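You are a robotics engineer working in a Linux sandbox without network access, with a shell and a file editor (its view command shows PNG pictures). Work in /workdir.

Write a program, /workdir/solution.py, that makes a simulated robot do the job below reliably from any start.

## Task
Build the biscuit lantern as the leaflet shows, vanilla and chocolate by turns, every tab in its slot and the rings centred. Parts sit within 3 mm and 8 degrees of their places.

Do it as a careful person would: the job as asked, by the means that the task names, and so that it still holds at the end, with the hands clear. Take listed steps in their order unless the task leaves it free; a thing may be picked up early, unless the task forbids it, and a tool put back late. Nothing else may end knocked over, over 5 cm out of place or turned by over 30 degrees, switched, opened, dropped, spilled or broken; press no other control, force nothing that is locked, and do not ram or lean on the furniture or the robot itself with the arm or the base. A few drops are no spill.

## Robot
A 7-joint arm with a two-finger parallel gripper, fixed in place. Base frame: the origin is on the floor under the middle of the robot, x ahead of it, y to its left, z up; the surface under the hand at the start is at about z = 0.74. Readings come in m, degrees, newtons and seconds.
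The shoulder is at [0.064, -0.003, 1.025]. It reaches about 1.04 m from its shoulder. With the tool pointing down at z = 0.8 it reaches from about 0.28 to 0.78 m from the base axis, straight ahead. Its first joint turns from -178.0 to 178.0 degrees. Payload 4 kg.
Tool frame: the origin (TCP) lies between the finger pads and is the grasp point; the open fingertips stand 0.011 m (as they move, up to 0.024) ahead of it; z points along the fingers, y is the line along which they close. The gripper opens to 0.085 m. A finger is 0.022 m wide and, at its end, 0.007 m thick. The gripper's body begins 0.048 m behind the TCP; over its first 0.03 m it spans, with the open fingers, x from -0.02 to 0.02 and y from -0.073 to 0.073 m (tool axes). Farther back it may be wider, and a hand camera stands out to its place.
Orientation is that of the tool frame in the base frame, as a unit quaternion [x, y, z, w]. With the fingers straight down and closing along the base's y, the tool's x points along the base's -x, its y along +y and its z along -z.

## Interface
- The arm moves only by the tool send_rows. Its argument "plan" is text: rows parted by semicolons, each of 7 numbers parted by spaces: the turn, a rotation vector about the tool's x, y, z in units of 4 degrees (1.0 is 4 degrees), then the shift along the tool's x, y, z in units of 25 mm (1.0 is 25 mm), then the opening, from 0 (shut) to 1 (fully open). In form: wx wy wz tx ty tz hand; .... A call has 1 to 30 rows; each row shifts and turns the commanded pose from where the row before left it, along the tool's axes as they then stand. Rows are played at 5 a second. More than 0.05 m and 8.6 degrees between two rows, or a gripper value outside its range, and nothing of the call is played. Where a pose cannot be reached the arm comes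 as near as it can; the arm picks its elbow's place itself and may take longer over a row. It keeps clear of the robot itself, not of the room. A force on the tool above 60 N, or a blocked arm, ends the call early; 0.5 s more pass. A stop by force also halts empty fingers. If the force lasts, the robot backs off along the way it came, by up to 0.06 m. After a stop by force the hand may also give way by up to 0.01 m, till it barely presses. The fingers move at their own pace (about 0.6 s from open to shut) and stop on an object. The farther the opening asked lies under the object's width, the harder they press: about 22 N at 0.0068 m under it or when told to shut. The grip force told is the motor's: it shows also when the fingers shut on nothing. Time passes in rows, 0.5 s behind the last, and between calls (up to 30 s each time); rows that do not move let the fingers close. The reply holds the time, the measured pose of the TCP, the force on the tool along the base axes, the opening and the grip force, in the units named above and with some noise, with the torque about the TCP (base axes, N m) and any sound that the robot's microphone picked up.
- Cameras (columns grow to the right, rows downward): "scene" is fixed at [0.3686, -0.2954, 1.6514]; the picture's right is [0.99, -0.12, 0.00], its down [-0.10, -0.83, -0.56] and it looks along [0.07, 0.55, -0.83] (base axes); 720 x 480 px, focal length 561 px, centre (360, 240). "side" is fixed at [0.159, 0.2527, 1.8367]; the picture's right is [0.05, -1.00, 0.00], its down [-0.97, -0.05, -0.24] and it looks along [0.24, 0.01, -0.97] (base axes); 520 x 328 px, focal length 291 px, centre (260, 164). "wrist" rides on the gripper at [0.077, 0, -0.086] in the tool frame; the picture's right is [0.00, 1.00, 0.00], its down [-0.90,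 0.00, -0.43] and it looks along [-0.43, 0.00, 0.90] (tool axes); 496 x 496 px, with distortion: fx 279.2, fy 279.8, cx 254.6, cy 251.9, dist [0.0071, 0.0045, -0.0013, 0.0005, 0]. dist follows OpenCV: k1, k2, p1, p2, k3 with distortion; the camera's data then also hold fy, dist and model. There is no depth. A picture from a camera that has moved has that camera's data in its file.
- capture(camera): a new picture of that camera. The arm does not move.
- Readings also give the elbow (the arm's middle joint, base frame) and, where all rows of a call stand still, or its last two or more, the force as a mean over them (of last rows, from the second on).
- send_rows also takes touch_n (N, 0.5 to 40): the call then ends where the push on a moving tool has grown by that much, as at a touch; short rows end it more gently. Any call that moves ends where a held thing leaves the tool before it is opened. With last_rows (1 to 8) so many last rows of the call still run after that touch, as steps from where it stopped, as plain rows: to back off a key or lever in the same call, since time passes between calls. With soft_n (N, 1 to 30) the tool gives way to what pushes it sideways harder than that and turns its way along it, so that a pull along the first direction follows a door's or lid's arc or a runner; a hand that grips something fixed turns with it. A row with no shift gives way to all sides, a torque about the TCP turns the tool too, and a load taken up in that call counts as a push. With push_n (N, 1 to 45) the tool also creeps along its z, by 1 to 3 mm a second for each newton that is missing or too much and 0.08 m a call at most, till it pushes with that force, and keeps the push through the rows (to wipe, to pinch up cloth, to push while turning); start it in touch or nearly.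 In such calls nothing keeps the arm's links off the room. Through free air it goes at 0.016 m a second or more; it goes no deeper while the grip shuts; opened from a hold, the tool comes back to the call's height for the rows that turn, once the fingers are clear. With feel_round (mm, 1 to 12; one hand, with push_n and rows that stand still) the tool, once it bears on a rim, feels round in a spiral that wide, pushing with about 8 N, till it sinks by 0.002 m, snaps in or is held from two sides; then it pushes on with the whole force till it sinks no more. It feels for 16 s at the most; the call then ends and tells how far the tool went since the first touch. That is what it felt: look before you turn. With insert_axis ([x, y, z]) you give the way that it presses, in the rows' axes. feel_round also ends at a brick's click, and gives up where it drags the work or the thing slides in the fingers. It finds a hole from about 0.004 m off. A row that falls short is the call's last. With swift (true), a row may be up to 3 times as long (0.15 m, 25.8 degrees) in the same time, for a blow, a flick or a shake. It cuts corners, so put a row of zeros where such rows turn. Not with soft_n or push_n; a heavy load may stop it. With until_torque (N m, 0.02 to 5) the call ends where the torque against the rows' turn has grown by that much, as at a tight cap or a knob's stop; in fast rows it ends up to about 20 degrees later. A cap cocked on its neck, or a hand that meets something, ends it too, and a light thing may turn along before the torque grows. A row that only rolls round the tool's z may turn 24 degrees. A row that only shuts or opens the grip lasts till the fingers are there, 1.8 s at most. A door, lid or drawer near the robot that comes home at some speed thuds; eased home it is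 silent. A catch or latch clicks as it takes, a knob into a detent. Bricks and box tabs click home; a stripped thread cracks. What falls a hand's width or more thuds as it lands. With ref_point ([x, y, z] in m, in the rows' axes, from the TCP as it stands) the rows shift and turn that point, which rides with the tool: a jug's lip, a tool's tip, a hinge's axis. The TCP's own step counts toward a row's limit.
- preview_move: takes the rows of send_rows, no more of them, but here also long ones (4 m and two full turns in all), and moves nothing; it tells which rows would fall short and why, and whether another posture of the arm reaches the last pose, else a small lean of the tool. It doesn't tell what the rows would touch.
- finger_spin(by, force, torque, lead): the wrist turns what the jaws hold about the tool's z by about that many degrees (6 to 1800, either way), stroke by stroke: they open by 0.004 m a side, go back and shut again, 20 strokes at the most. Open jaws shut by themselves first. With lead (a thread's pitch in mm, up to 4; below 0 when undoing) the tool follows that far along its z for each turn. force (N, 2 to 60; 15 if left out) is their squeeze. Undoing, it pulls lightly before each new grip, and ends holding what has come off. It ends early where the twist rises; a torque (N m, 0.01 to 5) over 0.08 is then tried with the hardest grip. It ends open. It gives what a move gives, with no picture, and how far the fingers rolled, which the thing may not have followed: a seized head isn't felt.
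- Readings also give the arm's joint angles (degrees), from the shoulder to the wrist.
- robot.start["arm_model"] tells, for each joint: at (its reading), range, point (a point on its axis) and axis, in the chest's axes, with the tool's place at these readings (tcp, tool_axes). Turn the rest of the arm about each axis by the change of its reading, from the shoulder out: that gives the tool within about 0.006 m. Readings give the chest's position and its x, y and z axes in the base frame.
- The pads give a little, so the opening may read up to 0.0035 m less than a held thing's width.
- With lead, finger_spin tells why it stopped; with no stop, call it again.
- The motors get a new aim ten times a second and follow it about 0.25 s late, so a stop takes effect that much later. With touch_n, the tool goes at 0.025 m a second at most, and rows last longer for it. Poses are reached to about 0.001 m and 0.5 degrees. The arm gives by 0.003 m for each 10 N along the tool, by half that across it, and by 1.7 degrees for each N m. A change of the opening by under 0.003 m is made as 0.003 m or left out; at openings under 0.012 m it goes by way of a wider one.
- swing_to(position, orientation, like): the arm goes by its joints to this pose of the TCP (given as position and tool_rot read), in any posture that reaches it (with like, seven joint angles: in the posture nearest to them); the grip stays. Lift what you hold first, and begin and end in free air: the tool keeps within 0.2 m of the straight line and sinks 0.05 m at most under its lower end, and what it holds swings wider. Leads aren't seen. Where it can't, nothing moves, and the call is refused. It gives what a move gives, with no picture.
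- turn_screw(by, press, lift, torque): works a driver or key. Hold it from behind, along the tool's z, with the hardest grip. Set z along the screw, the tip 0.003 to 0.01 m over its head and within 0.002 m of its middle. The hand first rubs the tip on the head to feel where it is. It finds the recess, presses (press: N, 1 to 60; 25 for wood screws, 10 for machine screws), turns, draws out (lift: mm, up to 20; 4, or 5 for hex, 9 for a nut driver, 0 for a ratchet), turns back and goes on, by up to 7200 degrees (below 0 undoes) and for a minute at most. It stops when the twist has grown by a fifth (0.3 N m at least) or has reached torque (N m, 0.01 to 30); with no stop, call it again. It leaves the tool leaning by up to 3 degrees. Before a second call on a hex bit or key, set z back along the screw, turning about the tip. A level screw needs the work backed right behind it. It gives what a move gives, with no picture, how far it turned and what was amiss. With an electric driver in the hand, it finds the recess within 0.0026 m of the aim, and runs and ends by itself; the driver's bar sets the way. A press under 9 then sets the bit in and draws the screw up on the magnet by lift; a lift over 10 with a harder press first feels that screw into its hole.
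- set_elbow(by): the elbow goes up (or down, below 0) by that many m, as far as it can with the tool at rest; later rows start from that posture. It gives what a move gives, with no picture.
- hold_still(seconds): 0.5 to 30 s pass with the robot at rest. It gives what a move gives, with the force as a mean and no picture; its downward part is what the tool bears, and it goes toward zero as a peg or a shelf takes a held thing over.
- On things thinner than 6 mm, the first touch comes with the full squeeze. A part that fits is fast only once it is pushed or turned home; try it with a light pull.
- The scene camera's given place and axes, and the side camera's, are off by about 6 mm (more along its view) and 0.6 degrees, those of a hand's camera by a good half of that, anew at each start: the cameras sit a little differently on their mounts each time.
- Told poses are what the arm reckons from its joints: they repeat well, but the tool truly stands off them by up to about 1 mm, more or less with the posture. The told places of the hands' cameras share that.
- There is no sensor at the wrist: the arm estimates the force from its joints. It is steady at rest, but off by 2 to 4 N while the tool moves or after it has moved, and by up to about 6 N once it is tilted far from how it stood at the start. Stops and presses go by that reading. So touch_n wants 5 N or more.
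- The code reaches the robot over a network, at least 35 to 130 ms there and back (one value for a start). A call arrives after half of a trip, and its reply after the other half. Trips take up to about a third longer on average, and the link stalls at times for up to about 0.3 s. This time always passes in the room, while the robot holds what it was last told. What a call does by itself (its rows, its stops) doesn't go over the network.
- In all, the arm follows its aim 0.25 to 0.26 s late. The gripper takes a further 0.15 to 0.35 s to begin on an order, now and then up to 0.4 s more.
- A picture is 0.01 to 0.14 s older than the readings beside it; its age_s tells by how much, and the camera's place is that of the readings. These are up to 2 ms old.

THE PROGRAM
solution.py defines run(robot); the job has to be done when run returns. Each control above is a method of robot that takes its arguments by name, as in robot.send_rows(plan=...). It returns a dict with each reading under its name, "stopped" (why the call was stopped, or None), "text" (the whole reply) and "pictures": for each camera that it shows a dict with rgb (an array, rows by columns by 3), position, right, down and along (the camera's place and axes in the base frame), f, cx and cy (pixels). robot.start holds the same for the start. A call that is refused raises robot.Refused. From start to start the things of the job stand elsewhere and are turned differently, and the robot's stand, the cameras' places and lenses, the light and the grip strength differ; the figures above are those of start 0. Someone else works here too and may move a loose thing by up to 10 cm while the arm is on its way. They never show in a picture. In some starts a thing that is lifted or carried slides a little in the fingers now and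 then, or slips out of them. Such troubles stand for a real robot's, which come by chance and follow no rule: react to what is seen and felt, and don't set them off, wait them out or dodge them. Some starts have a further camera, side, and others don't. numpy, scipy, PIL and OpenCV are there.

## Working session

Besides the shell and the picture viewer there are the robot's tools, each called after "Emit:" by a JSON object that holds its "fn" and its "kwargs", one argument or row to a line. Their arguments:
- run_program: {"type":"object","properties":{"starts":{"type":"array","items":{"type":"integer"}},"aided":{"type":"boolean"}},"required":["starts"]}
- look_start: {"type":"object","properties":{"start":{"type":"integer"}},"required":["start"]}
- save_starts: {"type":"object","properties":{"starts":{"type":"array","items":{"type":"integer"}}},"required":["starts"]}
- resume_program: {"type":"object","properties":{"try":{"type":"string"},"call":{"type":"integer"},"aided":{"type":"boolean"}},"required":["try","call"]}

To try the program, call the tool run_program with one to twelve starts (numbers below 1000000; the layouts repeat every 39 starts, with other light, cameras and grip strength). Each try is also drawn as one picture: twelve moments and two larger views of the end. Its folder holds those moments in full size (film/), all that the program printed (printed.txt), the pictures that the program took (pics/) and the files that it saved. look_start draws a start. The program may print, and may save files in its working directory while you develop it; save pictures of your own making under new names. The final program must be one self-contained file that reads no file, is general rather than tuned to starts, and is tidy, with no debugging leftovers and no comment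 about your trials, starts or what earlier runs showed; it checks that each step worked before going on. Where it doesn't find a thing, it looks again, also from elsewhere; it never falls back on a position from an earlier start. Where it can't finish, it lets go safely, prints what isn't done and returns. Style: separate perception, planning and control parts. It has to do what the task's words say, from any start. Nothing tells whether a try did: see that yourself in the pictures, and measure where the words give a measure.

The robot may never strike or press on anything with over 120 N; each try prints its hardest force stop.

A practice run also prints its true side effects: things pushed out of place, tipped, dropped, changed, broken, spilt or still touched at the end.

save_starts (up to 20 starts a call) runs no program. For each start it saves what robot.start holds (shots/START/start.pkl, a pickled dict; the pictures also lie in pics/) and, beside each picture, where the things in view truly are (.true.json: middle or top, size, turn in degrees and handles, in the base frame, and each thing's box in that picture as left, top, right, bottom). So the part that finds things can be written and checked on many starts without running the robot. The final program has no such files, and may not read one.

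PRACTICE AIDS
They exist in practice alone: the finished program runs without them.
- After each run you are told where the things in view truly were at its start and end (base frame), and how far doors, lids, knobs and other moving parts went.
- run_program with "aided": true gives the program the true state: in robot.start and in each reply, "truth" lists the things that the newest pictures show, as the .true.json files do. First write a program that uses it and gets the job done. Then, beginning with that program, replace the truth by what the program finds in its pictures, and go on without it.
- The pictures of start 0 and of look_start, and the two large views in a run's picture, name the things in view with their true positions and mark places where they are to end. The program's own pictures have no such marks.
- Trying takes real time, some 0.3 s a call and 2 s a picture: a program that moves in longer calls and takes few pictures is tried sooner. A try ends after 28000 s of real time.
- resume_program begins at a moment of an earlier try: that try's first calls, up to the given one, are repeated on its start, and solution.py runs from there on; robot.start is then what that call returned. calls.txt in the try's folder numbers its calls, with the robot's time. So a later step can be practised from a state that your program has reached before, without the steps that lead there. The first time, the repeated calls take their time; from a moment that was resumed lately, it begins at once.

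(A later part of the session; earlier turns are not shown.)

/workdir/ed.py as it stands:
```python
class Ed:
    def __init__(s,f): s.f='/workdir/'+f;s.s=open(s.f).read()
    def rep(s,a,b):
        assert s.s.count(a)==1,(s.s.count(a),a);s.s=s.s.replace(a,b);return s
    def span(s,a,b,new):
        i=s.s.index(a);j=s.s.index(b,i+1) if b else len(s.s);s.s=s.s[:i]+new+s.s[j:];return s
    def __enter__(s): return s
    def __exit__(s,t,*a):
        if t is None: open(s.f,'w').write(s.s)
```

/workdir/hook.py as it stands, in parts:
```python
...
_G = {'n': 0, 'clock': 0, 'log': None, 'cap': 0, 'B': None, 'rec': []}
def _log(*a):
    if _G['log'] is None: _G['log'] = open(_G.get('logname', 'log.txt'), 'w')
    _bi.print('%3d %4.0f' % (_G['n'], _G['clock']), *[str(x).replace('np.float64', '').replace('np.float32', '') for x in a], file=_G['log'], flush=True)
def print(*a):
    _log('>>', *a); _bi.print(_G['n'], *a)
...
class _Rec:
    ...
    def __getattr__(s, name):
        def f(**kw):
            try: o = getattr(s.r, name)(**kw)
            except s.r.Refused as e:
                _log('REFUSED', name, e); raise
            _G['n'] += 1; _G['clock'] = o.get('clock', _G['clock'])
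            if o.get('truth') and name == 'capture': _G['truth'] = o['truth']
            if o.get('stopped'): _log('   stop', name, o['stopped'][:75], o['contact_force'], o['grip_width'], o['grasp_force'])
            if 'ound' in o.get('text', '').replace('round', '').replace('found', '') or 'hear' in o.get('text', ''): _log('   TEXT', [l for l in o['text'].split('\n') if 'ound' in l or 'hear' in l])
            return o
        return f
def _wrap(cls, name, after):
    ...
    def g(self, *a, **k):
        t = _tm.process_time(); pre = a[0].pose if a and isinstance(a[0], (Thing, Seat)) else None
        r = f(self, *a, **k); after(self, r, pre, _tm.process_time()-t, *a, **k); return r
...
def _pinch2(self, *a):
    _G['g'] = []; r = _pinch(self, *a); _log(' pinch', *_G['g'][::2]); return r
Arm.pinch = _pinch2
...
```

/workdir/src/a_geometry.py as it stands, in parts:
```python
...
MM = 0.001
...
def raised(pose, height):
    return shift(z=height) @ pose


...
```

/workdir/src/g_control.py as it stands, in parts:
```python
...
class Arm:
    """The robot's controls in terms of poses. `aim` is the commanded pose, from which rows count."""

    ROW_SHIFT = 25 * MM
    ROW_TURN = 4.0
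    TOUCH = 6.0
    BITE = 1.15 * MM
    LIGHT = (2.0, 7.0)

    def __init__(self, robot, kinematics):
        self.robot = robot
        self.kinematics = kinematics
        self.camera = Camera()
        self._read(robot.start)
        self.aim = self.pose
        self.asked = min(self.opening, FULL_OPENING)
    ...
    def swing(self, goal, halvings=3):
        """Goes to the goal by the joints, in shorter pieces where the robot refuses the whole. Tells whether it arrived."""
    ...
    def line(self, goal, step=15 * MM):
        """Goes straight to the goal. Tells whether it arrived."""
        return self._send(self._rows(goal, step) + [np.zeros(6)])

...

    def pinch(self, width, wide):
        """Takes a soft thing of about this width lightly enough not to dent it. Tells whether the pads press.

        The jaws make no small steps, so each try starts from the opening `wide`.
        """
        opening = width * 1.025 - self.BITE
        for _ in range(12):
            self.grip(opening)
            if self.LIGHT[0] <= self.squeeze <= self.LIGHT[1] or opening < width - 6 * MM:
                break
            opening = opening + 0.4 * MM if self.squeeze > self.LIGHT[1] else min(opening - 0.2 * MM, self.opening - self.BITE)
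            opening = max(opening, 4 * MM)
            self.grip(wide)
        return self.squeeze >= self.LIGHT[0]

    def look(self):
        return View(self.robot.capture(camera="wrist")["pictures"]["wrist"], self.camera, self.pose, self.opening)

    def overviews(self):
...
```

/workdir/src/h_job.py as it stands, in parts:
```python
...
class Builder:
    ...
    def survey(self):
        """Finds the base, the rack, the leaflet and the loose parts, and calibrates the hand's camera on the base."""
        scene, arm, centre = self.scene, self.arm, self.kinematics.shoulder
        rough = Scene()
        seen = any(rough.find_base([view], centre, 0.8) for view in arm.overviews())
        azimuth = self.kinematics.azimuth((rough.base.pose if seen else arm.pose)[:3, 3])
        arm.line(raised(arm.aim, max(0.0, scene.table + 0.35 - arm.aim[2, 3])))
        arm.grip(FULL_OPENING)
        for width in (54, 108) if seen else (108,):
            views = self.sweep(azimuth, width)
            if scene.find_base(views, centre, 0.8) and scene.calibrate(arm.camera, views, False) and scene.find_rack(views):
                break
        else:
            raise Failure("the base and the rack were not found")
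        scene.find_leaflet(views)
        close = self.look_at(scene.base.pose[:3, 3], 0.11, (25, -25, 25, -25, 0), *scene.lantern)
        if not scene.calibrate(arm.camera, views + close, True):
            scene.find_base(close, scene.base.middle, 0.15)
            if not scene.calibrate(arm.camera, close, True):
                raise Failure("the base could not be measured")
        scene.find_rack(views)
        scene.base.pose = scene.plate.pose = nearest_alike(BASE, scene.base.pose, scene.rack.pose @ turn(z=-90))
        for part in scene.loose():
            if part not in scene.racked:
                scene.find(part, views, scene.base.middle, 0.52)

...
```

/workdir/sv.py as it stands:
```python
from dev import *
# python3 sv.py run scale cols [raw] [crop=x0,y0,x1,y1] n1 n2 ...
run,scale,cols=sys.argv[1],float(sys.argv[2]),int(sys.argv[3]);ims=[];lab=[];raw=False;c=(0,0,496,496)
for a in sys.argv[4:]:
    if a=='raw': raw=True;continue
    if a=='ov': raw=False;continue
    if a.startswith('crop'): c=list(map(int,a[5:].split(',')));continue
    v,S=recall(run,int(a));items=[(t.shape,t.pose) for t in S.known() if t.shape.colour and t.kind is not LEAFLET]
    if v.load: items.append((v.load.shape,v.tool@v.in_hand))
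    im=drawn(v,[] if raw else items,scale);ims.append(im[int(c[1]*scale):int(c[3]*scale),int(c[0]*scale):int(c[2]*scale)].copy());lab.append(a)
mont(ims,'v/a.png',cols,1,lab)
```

```bash
cd /workdir; ls runs; tail -n 45 runs/015*/solution.py | head -60; cat runs/015*/log.txt | cut -c1-260 | tail -n 45
```

```text
003_start9
004_start9
005_start8
006_start8
007_start8
008_start0
009_start0
010_start11
010_start26
010_start28
010_start29
010_start34
010_start4
011_start0
012_start4
013_start1
013_start2
013_start4
014_start2
014_start4
015_start3
015_start4
015_start43
016_start3
016_start4
017_start12
017_start3
018_start0
018_start11
018_start12
018_start26
018_start29
018_start3
==> runs/015_start3/solution.py <==
    self.survey(); self.seats = leaflet_steps(self.scene); arm = self.arm; S = self.scene; R = arm.robot
    def trial(W, gap, depth):
        a = min(W+gap*MM, FULL_OPENING); arm.asked = W-depth*MM
        arm._read(R.send_rows(plan='0 0 0 0 0 0 %.5f; 0 0 0 0 0 0 %.5f' % (a/FULL_OPENING, arm.asked/FULL_OPENING)))
        return '%.1f/%.1f' % ((arm.opening-W)*1e3, arm.squeeze)
    def stats(W, gap, depths, n):
        for d in depths: _log('  W %.1f gap %s depth %.1f:' % (W*1e3, gap, d), ' '.join(trial(W, gap, d) for _ in range(n)))
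    def goto(k):
        seat = self.seats[k]
        if k > 7: seat = Seat(seat.kind, S.base, shift(z=.02))
        for _ in range(3):
            try:
                move = self.choose(seat, []); part = move.part; views = []
                arm.grip(move.grip.approach_opening)
                self.travel(self.planner.lookout(move.pick, arm.opening)); self.confirm(part, views)
                self.travel(backed(move.pick, HOVER)); self.confirm(part, views); break
            except Mishap as m: print(m)
        hover = backed(move.pick, HOVER)
        arm.settle(hover, hover, (1.5 * MM, 0.6 * MM), 4 * MM * hover[:3, 1]); arm.feel(move.pick, 6 * MM)
        return move
    def leave(move): arm.grip(move.grip.approach_opening); arm.line(backed(move.pick, HOVER))
    def lift(move, W, depth, least):
        for _ in range(8):
            r = trial(W, 6, depth)
            if arm.squeeze >= least: break
        here = arm.aim; _log('  LIFT', r); arm.look(); arm.line(raised(here, HOVER), 7*MM); arm.look(); _log('   up', arm.opening, arm.squeeze)
        for g in (raised(nudged(here, [0, 0, 0, 0, 0, 25]), .12), raised(here, HOVER)):
            arm.swing(g, self.kinematics.posture(g)); v = arm.look(); _log('   swung', arm.opening, arm.squeeze)
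            S.fit_held(move.part, inverse(move.grip.tool), W, v)
        arm.feel(here, 6*MM); _log('   down', arm.opening, arm.squeeze)
    me = _os.getcwd().split('start')[-1]
    if me == '4':
        m = goto(0)
        for gap in (3.2, 6, 12): stats(36.4*MM, gap, (0.5, 0.8, 1.1, 1.4), 7)
        leave(m)
        m = goto(9); stats(70.3*MM, 6, (0.3, 0.6, 0.9), 7); lift(m, 70.3*MM, 1.0, 2); leave(m)
    if me == '43':
        m = goto(1); stats(6.5*MM, 6, (0.5, 0.9, 1.3, 1.7), 8); stats(6.5*MM, 3.2, (0.9, 1.3), 8); lift(m, 6.5*MM, 1.2, 3); leave(m)
        m = goto(13); stats(33.9*MM, 6, (0.3, 0.6, 0.9), 8); lift(m, 33.9*MM, 0.9, 1.8); leave(m)
        m = goto(10); stats(m.grip.width, 6, (0, 0.5, 1, 1.5), 3); leave(m)
    if me == '3':
        m = goto(7); stats(45.5*MM, 6, (0.5, 1, 1.5, 2), 6); lift(m, 45.5*MM, 1.2, 2.5); lift(m, 45.5*MM, 2, 5); leave(m)
        m = goto(11); stats(m.grip.width, 6, (0, 0.5, 1, 1.5), 3); leave(m)
        m = goto(8); stats(81*MM, 6, (0.3, 0.6, 0.9), 7); lift(m, 81*MM, 1.0, 2); leave(m)
Builder.build = build

==> runs/015_start4/solution.py <==
    self.survey(); self.seats = leaflet_steps(self.scene); arm = self.arm; S = self.scene; R = arm.robot
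    def trial(W, gap, depth):
        a = min(W+gap*MM, FULL_OPENING); arm.asked = W-depth*MM
        arm._read(R.send_rows(plan='0 0 0 0 0 0 %.5f; 0 0 0 0 0 0 %.5f' % (a/FULL_OPENING, arm.asked/FULL_OPENING)))
        return '%.1f/%.1f' % ((arm.opening-W)*1e3, arm.squeeze)
    def stats(W, gap, depths, n):
        for d in depths: _log('  W %.1f gap %s depth %.1f:' % (W*1e3, gap, d), ' '.join(trial(W, gap, d) for _ in range(n)))
    def goto(k):
        seat = self.seats[k]
        if k > 7: seat = Seat(seat.kind, S.base, shift(z=.02))
        for _ in range(3):
            try:
 75  172   W 6.5 gap 6 depth 1.7: -0.0/4.3 -0.0/3.9 -0.0/4.5 -0.0/4.5 -0.0/4.7 -0.0/4.2 -0.0/4.2 -0.0/4.9
 83  184   W 6.5 gap 3.2 depth 0.9: -0.0/0.5 -0.0/3.6 -0.0/4.4 -0.0/0.0 -0.0/2.7 -0.0/3.9 -0.0/0.2 -0.0/2.9
 84  185    stop send_rows stopped in row 2: the held thing left the tool; the commanded pose is now t [-0.8, -1.1, 0.6] 0.0065 3.1
 84  185    key stopped in row 2 the held thing left the tool; the commanded pose is now the measured one
 89  193    stop send_rows stopped in row 2: the held thing left the tool; the commanded pose is now t [-0.9, -1.1, 0.7] 0.0065 3.1
 91  196   W 6.5 gap 3.2 depth 1.3: -0.0/3.1 -0.0/22.7 6.7/0.0 -0.0/4.6 6.7/0.1 -0.0/3.1 -0.0/23.0 -0.0/23.1
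 92  198   LIFT -0.0/23.4
 95  200    up 0.0065 22.6
 97  202    swung 0.0065 22.9
 97  202  held 0.93/0.90 [0.4 -0.5 -0.2 0.1 0.1 0.0] dent 0.2 0.0s T[ 0.8 -0.9 -0.1] y0 t0
 99  204    swung 0.0065 23.3
 99  204  held 0.89/0.91 [0.3 -0.0 -0.2 0.0 0.2 -0.1] dent 0.2 0.0s T[ 0.2 -0.4 -0.9] y0 t0
100  208  feel True [0.1 0.3 -0.0 0.2 -0.2 0.1]
100  208    down 0.0065 23.1
102  210 CHOOSE chocolate leaf [ 419.6 -171.7  761.9] y-88.9 t0.0 w34 cost 0.6 lean 0/0 [114   0  30  26] [ 109    0   36 -103]  0.7s
103  212  route [(0.909), (0.879)] 0.1s
106  218  track True 0.91/0.90 0.86/0.84 0.88/0.88 0.89/0.86 [(0.72, 0.89)] [1.3 -2.2 -5.5 -0.0 -0.0 0.6] T[ 2.  -2.6 -5.3] y1 t0
106  218 >> the chocolate leaf has moved
106  218 CHOOSE chocolate leaf [ 421.3 -256.7  761.9] y-88.9 t0.0 w34 cost 0.6 lean 0/0 [106   0  35  36] [ 109    0   36 -103]  0.7s
109  221  track True 0.88/0.88 0.84/0.81 0.84/0.82 0.84/0.81 [(0.63, 0.84)] [0.1 0.7 -0.1 -0.0 -0.0 0.3] T[ 0.8 -0.   0.1] y0 t0
111  223  track True 0.87/0.87 0.82/0.79 0.82/0.79 0.87/0.81 [(0.62, 0.87)] [0.4 -0.1 -0.0 -0.0 0.0 0.9] T[ 1.2 -0.1  0.1] y1 t0
112  224  settle [0.2 0.0 -0.3 -0.0 0.2 0.3]
113  227  feel True [0.2 0.2 -0.2 0.0 -0.2 -0.3]
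121  240   W 33.9 gap 6 depth 0.3: 0.2/0.2 0.2/0.0 0.2/0.1 0.2/0.0 0.2/0.1 0.2/0.0 0.2/0.0 0.2/0.1
129  253   W 33.9 gap 6 depth 0.6: 0.2/1.5 0.2/0.7 0.2/0.8 0.2/0.2 0.2/2.0 0.2/0.9 0.2/1.9 0.2/0.8
137  266   W 33.9 gap 6 depth 0.9: 0.2/2.3 -0.3/2.8 -0.3/1.9 0.2/2.2 0.2/2.4 0.2/2.1 0.2/2.3 0.2/2.7
138  268   LIFT 0.2/2.9
141  270    up 0.0341 2.3
143  272    swung 0.0341 2.7
143  272  held 0.72/0.72 [-0.6 0.0 0.3 -0.1 -1.1 0.0] dent 0.6 0.4s T[ 0.6 -0.7 -0.6] y1 t0
145  275    swung 0.0341 2.8
145  275  held 0.68/0.69 [-0.8 0.5 0.2 -0.3 -0.6 0.2] dent 0.9 0.5s T[ 0.4 -0.6 -0.3] y1 t0
146  279  feel True [0.4 -0.1 0.6 0.1 0.1 -0.1]
146  279    down 0.0341 2.7
148  281 CHOOSE middle ring [440.9 491.5 760.4] y86.9 t0.0 w57 cost 0.7 lean 0/0 [  64    0   57 -122] [110   0  33 -13]  1.6s
149  284  route [(0.891), (0.861)] 0.2s
152  294  track True 0.87/0.89 0.86/0.86 0.86/0.86 0.86/0.87 [(0.74, 0.86)] [-0.4 -0.5 -0.1 0.0 -0.0 -0.2] T[-173.6   62.1   -0.2] y-8 t0
154  296  track True 0.81/0.83 0.80/0.81 0.80/0.81 0.78/0.81 [(0.67, 0.78)] [0.1 0.3 -0.0 0.0 0.0 0.0] T[-173.9   62.3   -0.2] y-8 t0
155  297  settle [-0.1 0.0 0.3 -0.0 -0.0 -0.2]
156  300  feel True [-0.2 -0.4 0.2 0.0 0.0 0.2]
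159  304   W 56.5 gap 6 depth 0.0: -0.1/0.1 0.4/0.1 0.4/0.0
162  309   W 56.5 gap 6 depth 0.5: 0.4/0.1 0.4/0.1 0.4/0.1
165  314   W 56.5 gap 6 depth 1.0: -0.6/0.3 -0.6/0.1 -0.6/0.0
168  319   W 56.5 gap 6 depth 1.5: -0.6/1.6 -0.8/2.0 -0.6/0.5
171  323 END real 421 cpu 39
```

```bash
cd /workdir; grep -h "  W \|LIFT" runs/015*/log.txt | cut -c10-150 | grep -v "33.9\|56.5"
```

```text
  W 45.5 gap 6 depth 0.5: -0.3/0.5 0.0/0.1 0.0/0.0 0.0/0.0 0.0/0.1 0.0/0.0
  W 45.5 gap 6 depth 1.0: -0.3/2.4 -0.3/0.9 -0.3/2.0 -0.3/0.3 -0.3/2.2 -0.3/0.4
  W 45.5 gap 6 depth 1.5: -1.5/29.5 -0.3/3.4 -0.3/3.3 -0.3/3.2 -0.3/2.8 -0.3/3.2
  W 45.5 gap 6 depth 2.0: -0.3/3.3 -0.3/3.5 -0.3/3.3 -0.8/12.0 -0.8/3.3 -0.3/3.8
  LIFT -0.3/3.0
  LIFT -0.8/5.4
  W 43.2 gap 6 depth 0.0: 0.3/0.1 0.3/0.0 -0.4/0.0
  W 43.2 gap 6 depth 0.5: -0.4/0.1 -0.4/0.1 -0.4/0.1
  W 43.2 gap 6 depth 1.0: -0.7/1.1 -0.7/0.5 -0.7/0.0
  W 43.2 gap 6 depth 1.5: -0.7/2.2 -0.7/1.4 -0.7/2.0
  W 81.0 gap 6 depth 0.3: 0.3/0.0 0.3/0.1 0.3/0.1 0.3/0.1 0.3/0.1 0.3/0.0 0.3/0.0
  W 81.0 gap 6 depth 0.6: -0.5/0.0 -0.5/0.0 -0.5/0.1 -0.5/0.1 -0.5/0.1 -0.5/0.1 -0.5/0.0
  W 81.0 gap 6 depth 0.9: -0.5/0.2 -0.5/0.1 -0.5/0.1 -0.5/0.0 -0.5/0.2 -0.5/0.1 -0.5/0.1
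  LIFT -1.0/0.0
  W 36.4 gap 3.2 depth 0.5: 0.0/0.6 0.0/0.2 0.0/0.6 0.0/0.1 0.0/0.0 0.0/2.0 0.0/0.1
  W 36.4 gap 3.2 depth 0.8: 0.0/2.0 0.0/0.4 0.0/0.3 0.0/1.8 0.0/0.6 0.0/2.3 0.0/2.4
  W 36.4 gap 3.2 depth 1.1: 0.0/2.9 0.0/3.1 0.0/3.3 0.0/4.1 0.0/3.5 0.0/3.9 0.0/2.8
  W 36.4 gap 3.2 depth 1.4: 0.0/3.0 0.0/3.0 0.0/2.7 0.0/3.2 0.0/3.6 0.0/2.7 0.0/2.8
  W 36.4 gap 6 depth 0.5: 0.0/0.6 0.0/0.4 0.0/0.1 0.0/0.4 0.0/0.5 0.0/1.8 0.0/0.6
  W 36.4 gap 6 depth 0.8: 0.0/0.4 0.0/2.9 0.0/2.3 0.0/1.0 0.0/0.6 0.0/0.1 0.0/3.0
  W 36.4 gap 6 depth 1.1: 0.0/4.1 0.0/3.7 0.0/3.7 0.0/3.6 0.0/3.6 0.0/4.2 0.0/4.1
  W 36.4 gap 6 depth 1.4: 0.0/3.4 0.0/3.6 0.0/3.6 0.0/3.6 0.0/4.0 0.0/4.1 0.0/2.9
  W 36.4 gap 12 depth 0.5: 0.0/0.7 0.0/0.1 0.0/0.1 0.0/0.3 0.0/0.2 0.0/0.0 0.0/1.6
  W 36.4 gap 12 depth 0.8: 0.0/0.3 0.0/3.3 0.0/0.2 0.0/2.6 0.0/0.6 0.0/0.1 0.0/2.6
  W 36.4 gap 12 depth 1.1: 0.0/3.6 0.0/4.2 0.0/3.2 0.0/2.4 0.0/3.1 0.0/3.4 0.0/3.7
  W 36.4 gap 12 depth 1.4: 0.0/3.6 0.0/3.5 0.0/4.0 0.0/3.8 0.0/3.9 0.0/3.8 0.0/3.9
  W 70.3 gap 6 depth 0.3: -0.3/0.0 -0.3/0.0 -0.3/0.0 -0.3/0.1 -0.3/0.0 -0.3/0.0 -0.3/0.1
  W 70.3 gap 6 depth 0.6: -0.3/0.0 -0.3/0.0 -0.3/0.0 0.0/0.1 -0.3/0.1 -0.3/0.0 -0.3/0.0
  W 70.3 gap 6 depth 0.9: -1.1/0.0 -0.6/0.1 -1.1/0.0 -1.1/0.0 -1.1/0.0 -1.1/0.2 -0.6/0.1
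  LIFT -1.1/0.1
  W 6.5 gap 6 depth 0.5: -0.0/2.1 0.2/0.0 -0.0/1.9 0.2/0.0 -0.0/2.4 0.2/0.0 -0.0/2.9 -0.0/0.0
  W 6.5 gap 6 depth 0.9: -0.0/0.0 -0.0/3.5 -0.0/4.3 -0.0/0.2 -0.0/2.7 -0.0/0.0 -0.0/2.9 -0.0/3.5
  W 6.5 gap 6 depth 1.3: -0.0/4.4 -0.0/2.2 -0.0/3.8 -0.0/4.6 -0.0/4.4 -0.0/4.9 -0.0/3.9 -0.0/4.6
  W 6.5 gap 6 depth 1.7: -0.0/4.3 -0.0/3.9 -0.0/4.5 -0.0/4.5 -0.0/4.7 -0.0/4.2 -0.0/4.2 -0.0/4.9
  W 6.5 gap 3.2 depth 0.9: -0.0/0.5 -0.0/3.6 -0.0/4.4 -0.0/0.0 -0.0/2.7 -0.0/3.9 -0.0/0.2 -0.0/2.9
  W 6.5 gap 3.2 depth 1.3: -0.0/3.1 -0.0/22.7 6.7/0.0 -0.0/4.6 6.7/0.1 -0.0/3.1 -0.0/23.0 -0.0/23.1
  LIFT -0.0/23.4
  LIFT 0.2/2.9
```

```bash
cd /workdir; cat > solution.py <<'EOF'
import cv2
def run(robot):
    def show(tag, r): print(tag, 'clock %.2f open %.1f force %.1f' % (r['clock'], r['grip_width']*1e3, r['grasp_force']), r['stopped'] or '', [l for l in r['text'].split('\n') if 'heard' in l])
    def pic(n): cv2.imwrite('p%s.png' % n, robot.capture(camera='wrist')['pictures']['wrist']['rgb'][:, :, ::-1])
    def grip(mm): r = robot.send_rows(plan='0 0 0 0 0 0 %.5f' % (mm/85)); show('grip %.1f' % mm, r); return r
    show('start', robot.start)
    r = grip(28.583); print(r['text'])
    pic(0)
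    for k in range(3): show('hold', robot.hold_still(seconds=0.5))
    pic(1)
EOF
```

```text
(no output)
```

Emit:
{"fn": "resume_program", "kwargs": {
  "try": "018_start12",
  "call": 344,
  "aided": true
}}

```text
start 12: the program ran to its end; ended at 599 s after 6 calls; force stops 0; side effects: lantern ring broken; picture: runs/019_start12/film.png
truly, at the start (base frame, m): vanilla window biscuit middle [0.533, 0.39, 0.799], turned -44.0 degrees; chocolate leaf biscuit middle [0.439, 0.293, 0.775], turned -44.0 degrees; chocolate window biscuit middle [0.488, 0.343, 0.799], turned -44.0 degrees; vanilla leaf biscuit middle [0.398, 0.25, 0.775], turned -44.0 degrees; vanilla window biscuit middle [0.594, 0.331, 0.799], turned -44.0 degrees; chocolate leaf biscuit middle [0.501, 0.234, 0.775], turned -44.0 degrees; chocolate window biscuit middle [0.549, 0.284, 0.799], turned -44.0 degrees; vanilla leaf biscuit middle [0.459, 0.191, 0.775], turned -44.0 degrees; vanilla window biscuit middle [0.656, 0.272, 0.799], turned -44.0 degrees; chocolate leaf biscuit middle [0.562, 0.175, 0.775], turned -44.0 degrees; chocolate window biscuit middle [0.61, 0.225, 0.799], turned -44.0 degrees; vanilla leaf biscuit middle [0.52, 0.132, 0.775], turned -44.0 degrees; battery candle middle [0.492, 0.055, 0.774], turned -142.0 degrees; roof biscuit middle [0.063, 0.573, 0.757], turned -130.0 degrees; largest ring biscuit middle [0.249, 0.727, 0.755], turned 132.0 degrees; large ring biscuit middle [0.192, 0.82, 0.755], turned 148.0 degrees
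truly, at the end (base frame, m): vanilla window biscuit middle [0.298, 0.44, 0.801], turned -45.0 degrees; chocolate leaf biscuit middle [0.439, 0.293, 0.775], turned -44.0 degrees; chocolate window biscuit middle [0.345, 0.427, 0.801], turned -165.0 degrees; vanilla leaf biscuit middle [0.398, 0.25, 0.775], turned -44.0 degrees; vanilla window biscuit middle [0.379, 0.461, 0.801], turned -105.0 degrees; chocolate leaf biscuit middle [0.501, 0.234, 0.775], turned -44.0 degrees; chocolate window biscuit middle [0.367, 0.508, 0.801], turned -45.0 degrees; vanilla leaf biscuit middle [0.459, 0.191, 0.775], turned -44.0 degrees; vanilla window biscuit middle [0.319, 0.52, 0.801], turned -165.0 degrees; chocolate leaf biscuit middle [0.562, 0.175, 0.775], turned -44.0 degrees; chocolate window biscuit middle [0.285, 0.486, 0.801], turned -105.0 degrees; vanilla leaf biscuit middle [0.52, 0.132, 0.775], turned -44.0 degrees; battery candle middle [0.332, 0.473, 0.776], turned -12.0 degrees; roof biscuit middle [0.332, 0.474, 0.851], turned -105.0 degrees; largest ring biscuit middle [0.332, 0.475, 0.863], turned 0.0 degrees; large ring biscuit middle [0.332, 0.474, 0.874], turned 23.0 degrees
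start clock 593.70 open 45.2 force 0.0  []
grip 28.6 clock 595.70 open 38.9 force 0.9  []
clock: 595.7
position: [0.1507, 0.6887, 0.7756]
tool_rot: [0.631, 0.776, -0.001, -0.001]
contact_force: [0.2, 3.0, 0.8]
mean force: [0.27, 2.98, 0.87]
wrist_torque: [-0.46, 0.27, 0.13]
grip_width: 0.0389
grasp_force: 0.9
joint angles: [82.2, 69.2, -0.6, 37.2, 0.4, 73.5, 19.4]
elbow: [0.119, 0.3889, 1.1741]
joints allow a turn about the tool's z of: [210.0, -170.0]
chest position: [-0.0, -0.0, 1.0248]
chest axes: [[1.0, 0.0, 0.0], [0.0, 1.0, 0.0], [0.0, 0.0, 1.0]]
hardest press of base, trunk or arm so far: 46 N
stops so far: 1
hold clock 596.90 open 28.8 force 0.0  []
hold clock 597.90 open 28.8 force 0.0  []
hold clock 599.00 open 28.8 force 0.0  []
```

```bash
cd /workdir; grep -n "stop" runs/018_start12/log.txt | awk -F: '$1<260' | cut -c1-200; grep -v "^[0-9]* [0-9.]* s \(send_rows\|swing_to\|capture\)$" runs/018_start12/calls.txt | head; cat > solution.py <<'EOF'
import cv2
def run(robot):
    def show(tag, r): print(tag, 'clock %.2f open %.1f force %.1f' % (r['clock'], r['grip_width']*1e3, r['grasp_force']), r['stopped'] or '', [l for l in r['text'].split('\n') if 'heard' in l])
    def pic(n): cv2.imwrite('p%s.png' % n, robot.capture(camera='wrist')['pictures']['wrist']['rgb'][:, :, ::-1])
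    def grip(mm): r = robot.send_rows(plan='0 0 0 0 0 0 %.5f' % (mm/85)); show('grip %.1f' % mm, r); return r
    show('start', robot.start); print([k for k in robot.start])
    pic(0)
    for a in (30.2, 29.9, 29.6, 29.3, 29.0):
        grip(a); grip(38)
    pic(1)
EOF
```

```text
2:  3    2    stop send_rows stopped in row 2: the arm was blocked (forearm on the robot's body); the co [-1.7, 0.9, 0.5] 0.0851 0.1
248:351  604    stop send_rows stopped in row 1: the held thing left the tool; the commanded pose is now t [0.3, 2.9, 0.7] 0.0272 0.1
```

Emit:
{"fn": "resume_program", "kwargs": {
  "try": "018_start12",
  "call": 344,
  "aided": true
}}

```text
start 12: the program ran to its end; ended at 605 s after 12 calls; force stops 0; side effects: none; picture: runs/020_start12/film.png
truly, at the start (base frame, m): vanilla window biscuit middle [0.533, 0.39, 0.799], turned -44.0 degrees; chocolate leaf biscuit middle [0.439, 0.293, 0.775], turned -44.0 degrees; chocolate window biscuit middle [0.488, 0.343, 0.799], turned -44.0 degrees; vanilla leaf biscuit middle [0.398, 0.25, 0.775], turned -44.0 degrees; vanilla window biscuit middle [0.594, 0.331, 0.799], turned -44.0 degrees; chocolate leaf biscuit middle [0.501, 0.234, 0.775], turned -44.0 degrees; chocolate window biscuit middle [0.549, 0.284, 0.799], turned -44.0 degrees; vanilla leaf biscuit middle [0.459, 0.191, 0.775], turned -44.0 degrees; vanilla window biscuit middle [0.656, 0.272, 0.799], turned -44.0 degrees; chocolate leaf biscuit middle [0.562, 0.175, 0.775], turned -44.0 degrees; chocolate window biscuit middle [0.61, 0.225, 0.799], turned -44.0 degrees; vanilla leaf biscuit middle [0.52, 0.132, 0.775], turned -44.0 degrees; battery candle middle [0.492, 0.055, 0.774], turned -142.0 degrees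; roof biscuit middle [0.063, 0.573, 0.757], turned -130.0 degrees; largest ring biscuit middle [0.249, 0.727, 0.755], turned 132.0 degrees; large ring biscuit middle [0.192, 0.82, 0.755], turned 148.0 degrees
truly, at the end (base frame, m): vanilla window biscuit middle [0.298, 0.44, 0.801], turned -45.0 degrees; chocolate leaf biscuit middle [0.439, 0.293, 0.775], turned -44.0 degrees; chocolate window biscuit middle [0.345, 0.427, 0.801], turned -165.0 degrees; vanilla leaf biscuit middle [0.398, 0.25, 0.775], turned -44.0 degrees; vanilla window biscuit middle [0.379, 0.461, 0.801], turned -105.0 degrees; chocolate leaf biscuit middle [0.501, 0.234, 0.775], turned -44.0 degrees; chocolate window biscuit middle [0.367, 0.508, 0.801], turned -45.0 degrees; vanilla leaf biscuit middle [0.459, 0.191, 0.775], turned -44.0 degrees; chocolate leaf biscuit middle [0.562, 0.175, 0.775], turned -44.0 degrees; vanilla leaf biscuit middle [0.52, 0.132, 0.775], turned -44.0 degrees; roof biscuit middle [0.332, 0.474, 0.851], turned -105.0 degrees; largest ring biscuit middle [0.332, 0.475, 0.863], turned 0.0 degrees; large ring biscuit middle [0.332, 0.474, 0.874], turned 23.0 degrees; middling ring biscuit middle [0.333, 0.474, 0.885], turned -157.0 degrees; small ring biscuit middle [0.333, 0.476, 0.896], turned -157.0 degrees; smallest ring biscuit middle [0.15, 0.69, 0.755], turned -48.0 degrees
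start clock 593.70 open 45.2 force 0.0  []
['stopped', 'text', 'clock', 'position', 'tool_rot', 'contact_force', 'wrist_torque', 'grip_width', 'grasp_force', 'joint angles', 'elbow', "joints allow a turn about the tool's z of", 'chest position', 'chest axes', 'hardest press of base, trunk or arm so far', 'stops so far', 'truth', 'pictures', 'arm_model']
grip 30.2 clock 595.00 open 30.1 force 0.0  []
grip 38.0 clock 596.20 open 38.0 force 0.0  []
grip 29.9 clock 597.30 open 30.1 force 0.0  []
grip 38.0 clock 598.50 open 38.0 force 0.0  []
grip 29.6 clock 599.70 open 30.1 force 0.0  []
grip 38.0 clock 600.70 open 38.0 force 0.1  []
grip 29.3 clock 601.80 open 30.1 force 1.9  []
grip 38.0 clock 603.00 open 37.6 force 0.1  []
grip 29.0 clock 604.00 open 29.5 force 3.2  []
grip 38.0 clock 605.10 open 38.3 force 0.0  []
```

```bash
cd /workdir; export OMP_NUM_THREADS=1; grep -l "blocked" runs/01[68]*/log.txt; cat > /tmp/e.py <<'EOF'
from ed import *
with Ed('src/g_control.py') as e:
    e.span('    def pinch(self','    def look(self','''    def pinch(self, width, wide):
        """Takes a brittle thing of about this width lightly, by closing a hair more each time until the pads press.

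        The jaws make no small steps, so each try starts from the opening `wide`.
        """
        widest = 1.02 * width
        for opening in np.r_[widest + np.array([1.5, 0.9]) * MM, np.arange(widest + 0.4 * MM, 0.95 * width - 1.7 * MM, -0.2 * MM)]:
            if opening < wide - 2.5 * MM:
                self.grip(wide)
                self.grip(opening)
                if self.LIGHT[0] <= self.squeeze:
                    break
        while self.squeeze > self.LIGHT[1] and self.asked < wide - 3 * MM:
            opening = self.asked + 0.3 * MM
            self.grip(wide)
            self.grip(opening)

''')
    e.rep("    BITE = 1.15 * MM\n    LIGHT = (2.0, 7.0)","    LIGHT = (1.6, 7.0)")
with Ed('src/h_job.py') as e:
    e.rep("arm.line(raised(arm.aim, max(0.0, scene.table + 0.35 - arm.aim[2, 3])))","arm.swing(raised(arm.aim, max(0.0, scene.table + 0.35 - arm.aim[2, 3])))")
s=open('/workdir/hook.py').read()
s=s.replace("            return o\n","            hp = o.get('hardest press of base, trunk or arm so far')\n            if hp != _G.get('hp'): _G['hp'] = hp; print('PRESS', hp, name)\n            return o\n",1)
s=s.replace("_log(' pinch', *_G['g'][::2])","_log(' pinch', len(_G['g'])//2, *[g for g in _G['g'][1::2] if float(g.split('/')[1]) > 0.25 or g == _G['g'][-1]])")
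open('/workdir/hook.py','w').write(s)
EOF
python3 - < /tmp/e.py; grep capture runs/018_start11/calls.txt | awk '$1>540 && $1<566{printf "%s ",$1}';echo; grep capture runs/018_start26/calls.txt | awk '$1>546 && $1<566{printf "%s ",$1}'; python3 sv.py 018_start11 1.4 3 raw crop=100,100,420,400 546 548 550; cp v/a.png v/b.png;  python3 sv.py 018_start26 1.4 3 crop=100,100,420,400 552 raw 557 559; python3 -c "
import cv2,numpy as np
cv2.imwrite('v/a.png',np.vstack([cv2.imread('v/b.png'),cv2.imread('v/a.png')]))"
```

```text
runs/018_start12/log.txt
546 548 550 553 555 557 560 562 564 
550 552 555 557 559 562 564 
```

View /workdir/v/a.png

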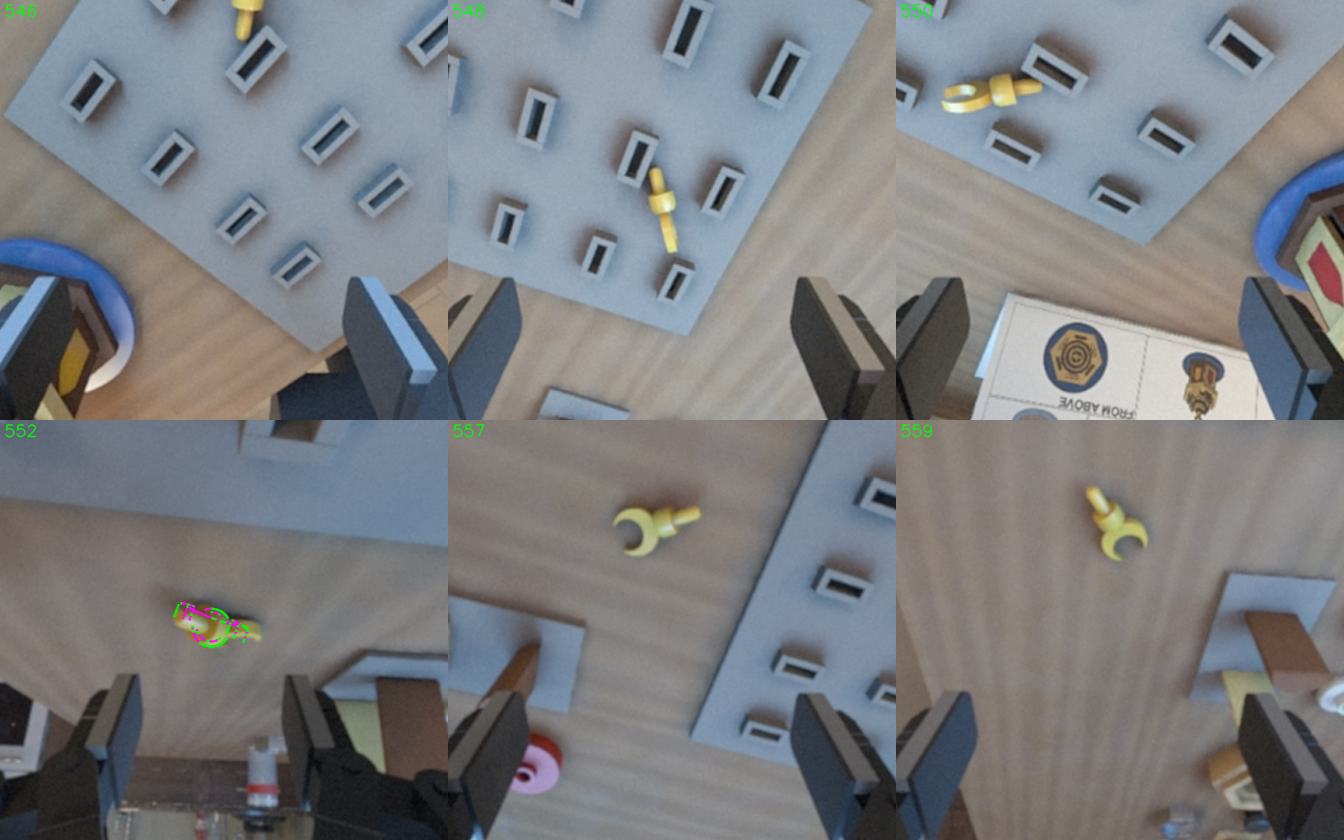

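```bash
cd /workdir && wc -l src/*.py hook.py && cat src/a*.py src/b*.py
```

```text
  106 src/a_geometry.py
  165 src/b_solids.py
  197 src/c_parts.py
  242 src/d_vision.py
  386 src/e_search.py
  310 src/f_planning.py
  129 src/g_control.py
  365 src/h_job.py
  131 hook.py
 2031 total
"""Builds the biscuit lantern: candle, windows, roof, rings, leaves and finial, in the leaflet's order.

Parts of this file: geometry, shapes, perception, planning, control, and the job itself.
Lengths are in metres and angles in degrees unless said otherwise; poses are 4 x 4 matrices.
"""
import functools
import itertools

import cv2
import numpy as np
from scipy.spatial import ConvexHull
from scipy.spatial.transform import Rotation

# ======================================================================================================================
# Geometry
# ======================================================================================================================

MM = 0.001
UP = np.array([0.0, 0.0, 1.0])


def unit(v):
    v = np.asarray(v, float)
    return v / np.maximum(np.linalg.norm(v, axis=-1, keepdims=True), 1e-12)


def wrap(angle, period=360.0):
    return (angle + period / 2) % period - period / 2


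def heading(angle):
    return np.array([np.cos(np.radians(angle)), np.sin(np.radians(angle)), 0.0])


def bearing(v):
    return float(np.degrees(np.arctan2(v[1], v[0])))


def angle_between(a, b):
    return float(np.degrees(np.arccos(np.clip(unit(a) @ unit(b), -1, 1))))


def frame(position=(0, 0, 0), axes=None):
    pose = np.eye(4)
    pose[:3, 3] = position
    if axes is not None:
        pose[:3, :3] = axes
    return pose


def shift(x=0.0, y=0.0, z=0.0):
    return frame((x, y, z))


def turn(x=0.0, y=0.0, z=0.0):
    """The pose that turns by the rotation vector (x, y, z)."""
    return frame(axes=cv2.Rodrigues(np.radians([float(x), float(y), float(z)]))[0])


def turn_of(pose):
    return Rotation.from_matrix(pose[:3, :3]).as_rotvec(degrees=True)


def inverse(pose):
    return frame(-pose[:3, :3].T @ pose[:3, 3], pose[:3, :3].T)


def carry(pose, points):
    return np.asarray(points, float) @ pose[:3, :3].T + pose[:3, 3]


def raised(pose, height):
    return shift(z=height) @ pose


def nudged(pose, change):
    """The pose shifted by change[:3] and turned about its own origin by change[3:], both in the outer axes."""
    return frame(pose[:3, 3] + change[:3], turn(*change[3:6])[:3, :3] @ pose[:3, :3])


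def difference(pose, other):
    """The change that nudges `other` into `pose`."""
    return np.r_[pose[:3, 3] - other[:3, 3], turn_of(frame(axes=pose[:3, :3] @ other[:3, :3].T))]


def distance(pose, other):
    return float(np.linalg.norm(pose[:3, 3] - other[:3, 3]))


def tilt_of(pose):
    return angle_between(pose[:3, 2], UP)


def turn_onto(a, b):
    """The shortest turn that takes direction a to direction b."""
    axis = np.cross(a, b)
    if np.linalg.norm(axis) < 1e-9:
        axis = np.cross(a, [0.6, 0.8, 0.0] if abs(a[2]) > 0.5 else UP)
    return turn(*(unit(axis) * angle_between(a, b)))


def levelled(pose):
    """The same pose with its z axis set upright."""
    return frame(pose[:3, 3], turn_onto(pose[:3, 2], UP)[:3, :3] @ pose[:3, :3])


# ======================================================================================================================
# Shapes
# ======================================================================================================================

class Solid:
    """A lump with flat faces. A face is a list of loops: its outline, anticlockwise from outside, then its holes."""

    def __init__(self, faces):
        self.faces = [[np.asarray(loop, float) for loop in face] for face in faces]
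        self.corners = np.unique(np.vstack([face[0] for face in self.faces]).round(7), axis=0)
        self.planes = np.unique(ConvexHull(self.corners).equations.round(5), axis=0)

    def moved(self, pose):
        return Solid([[carry(pose, loop) for loop in face] for face in self.faces])

    def gap(self, points):
        """How far points lie outside the solid's hull, at least."""
        return (points @ self.planes[:, :3].T + self.planes[:, 3]).max(-1)

    def hides(self, eye, points):
        """Whether the solid's hull stands between the eye and each point."""
        normals, offsets = self.planes[:, :3], self.planes[:, 3]
        slope = (points - eye) @ normals.T
        cut = -(normals @ eye + offsets) / np.where(np.abs(slope) < 1e-12, 1e-12, slope)
        enter = np.where(slope < 0, cut, 0).max(1)
        leave = np.where(slope >= 0, cut, 1).min(1)
        return enter < np.minimum(leave, 0.995)

    def marks(self, spacing):
        """Rows of: a point on an edge, its direction, the normals left and right of it, and whether it rims a hole."""
        edges = {}
        for face in self.faces:
            normal = unit(np.cross(face[0], np.roll(face[0], -1, 0)).sum(0))
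            for loop in face:
                for a, b in zip(loop, np.roll(loop, -1, 0)):
                    key = tuple(sorted((tuple(a.round(6) + 0.0), tuple(b.round(6) + 0.0))))
                    edges.setdefault(key, []).append((a, b, normal, loop is not face[0]))
        marks = []
        for sides in edges.values():
            if len(sides) == 2 and sides[0][2] @ sides[1][2] < 0.9995:
                (a, b, left, hole), (_, _, right, _) = sides
                count = int(np.linalg.norm(b - a) / spacing + 0.8)
                marks += [np.r_[a + (b - a) * (k + 0.5) / count, unit(b - a), left, right, hole] for k in range(count)]
        return np.array(marks)

    def skin(self, spacing):
        """Points spread over the faces."""
        points = [self.corners]
        for face in self.faces:
            origin = face[0][0]
            normal = unit(np.cross(face[0], np.roll(face[0], -1, 0)).sum(0))
            first = unit(face[0][1] - origin)
            axes = np.array([first, np.cross(normal, first)])
            loops = [((loop - origin) @ axes.T / MM).astype(np.float32) for loop in face]
            low, high = loops[0].min(0), loops[0].max(0)
            counts = np.ceil((high - low) * MM / spacing).astype(int)
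            for cell in np.ndindex(*counts):
                spot = low + (high - low) * (np.array(cell) + 0.5) / counts
                inside = [cv2.pointPolygonTest(loop, spot.tolist(), False) > 0 for loop in loops]
                if inside[0] and not any(inside[1:]):
                    points.append([origin + spot * MM @ axes])
        return np.vstack(points)


def walls(lower, upper):
    n = len(lower)
    return [[[lower[i], lower[(i + 1) % n], upper[(i + 1) % n], upper[i]]] for i in range(n)]


def at_height(outline, z):
    return np.c_[outline, np.full(len(outline), z)]


def circle(radius, count=32, start=0.0):
    angles = np.radians(start) + np.arange(count) * 2 * np.pi / count
    return np.c_[radius * np.cos(angles), radius * np.sin(angles)]


def rectangle(x0, x1, y0, y1):
    return np.array([[x0, y0], [x1, y0], [x1, y1], [x0, y1]], float)


def mirrored(half):
    """A symmetric outline from its right half, given from the foot up."""
    half = np.asarray(half, float)
    return np.vstack([half, (half[half[:, 0] > 0] * [-1, 1])[::-1]])


def loft(levels):
    """A solid through (anticlockwise outline, height) pairs in mm, from the foot up."""
    loops = [at_height(outline, z) * MM for outline, z in levels]
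    faces = [[loops[0][::-1]], [loops[-1]]]
    for lower, upper in zip(loops, loops[1:]):
        faces += walls(lower, upper)
    return Solid(faces)


def prism(outline, z0, z1, holes=()):
    """An upright prism, in mm. Of its holes only the rims count as edges."""
    lower, upper = at_height(outline, z0) * MM, at_height(outline, z1) * MM
    faces = [[upper], [lower[::-1]]] + walls(lower, upper)
    for hole in holes:
        top, bottom = at_height(hole[::-1], z1) * MM, at_height(hole[::-1], z0) * MM
        faces[0].append(top)
        faces[1].append(bottom[::-1])
        faces += walls(top - 0.1 * MM * UP, top) + walls(bottom, bottom + 0.1 * MM * UP)
    return Solid(faces)


def box(x0, x1, y0, y1, z0, z1):
    return prism(rectangle(x0, x1, y0, y1), z0, z1)


def lathe(profile, count=24):
    """A round solid from (radius, height) pairs in mm."""
    return loft([(circle(radius, count), z) for radius, z in profile])


def slab(outline, thickness, holes=()):
    """An upright plate, in mm: the outline lies in x and z, the thickness along y."""
    return prism(outline, -thickness / 2, thickness / 2, holes).moved(turn(x=90))


class Shape:
    """A few solids that make one thing, its colour, and whether its edges are crisp or rounded.

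    A patch is a pair of another colour and the solid within which the thing has it.
    """

    def __init__(self, solids, colour=None, spacing=1.5 * MM, crisp=True, patches=()):
        self.solids = solids
        self.colour = colour
        self.patches = list(patches)
        self.spacing = spacing
        self.crisp = crisp
        self.corners = np.vstack([solid.corners for solid in solids])
        self.middle = (self.corners.min(0) + self.corners.max(0)) / 2
        self.radius = np.linalg.norm(self.corners - self.middle, axis=1).max()

    def marks(self):
        """For each solid, the marks of those edges that no other solid covers."""
        found = []
        for solid in self.solids:
            marks = solid.marks(self.spacing)
            for other in self.solids:
                marks = marks[(other is solid) | (other.gap(marks[:, :3]) > 0.05 * MM)]
            found.append(marks)
        return found

    def skin(self):
        return np.vstack([solid.skin(3 * self.spacing) for solid in self.solids] + [m[::2, :3] for m in self.marks])

    def gap(self, points):
        return np.min([solid.gap(points) for solid in self.solids], 0)

    def hides(self, eye, points, but=None):
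        hidden = np.zeros(len(points), bool)
        for solid in self.solids:
            if solid is not but:
                hidden |= solid.hides(eye, points)
        return hidden
```

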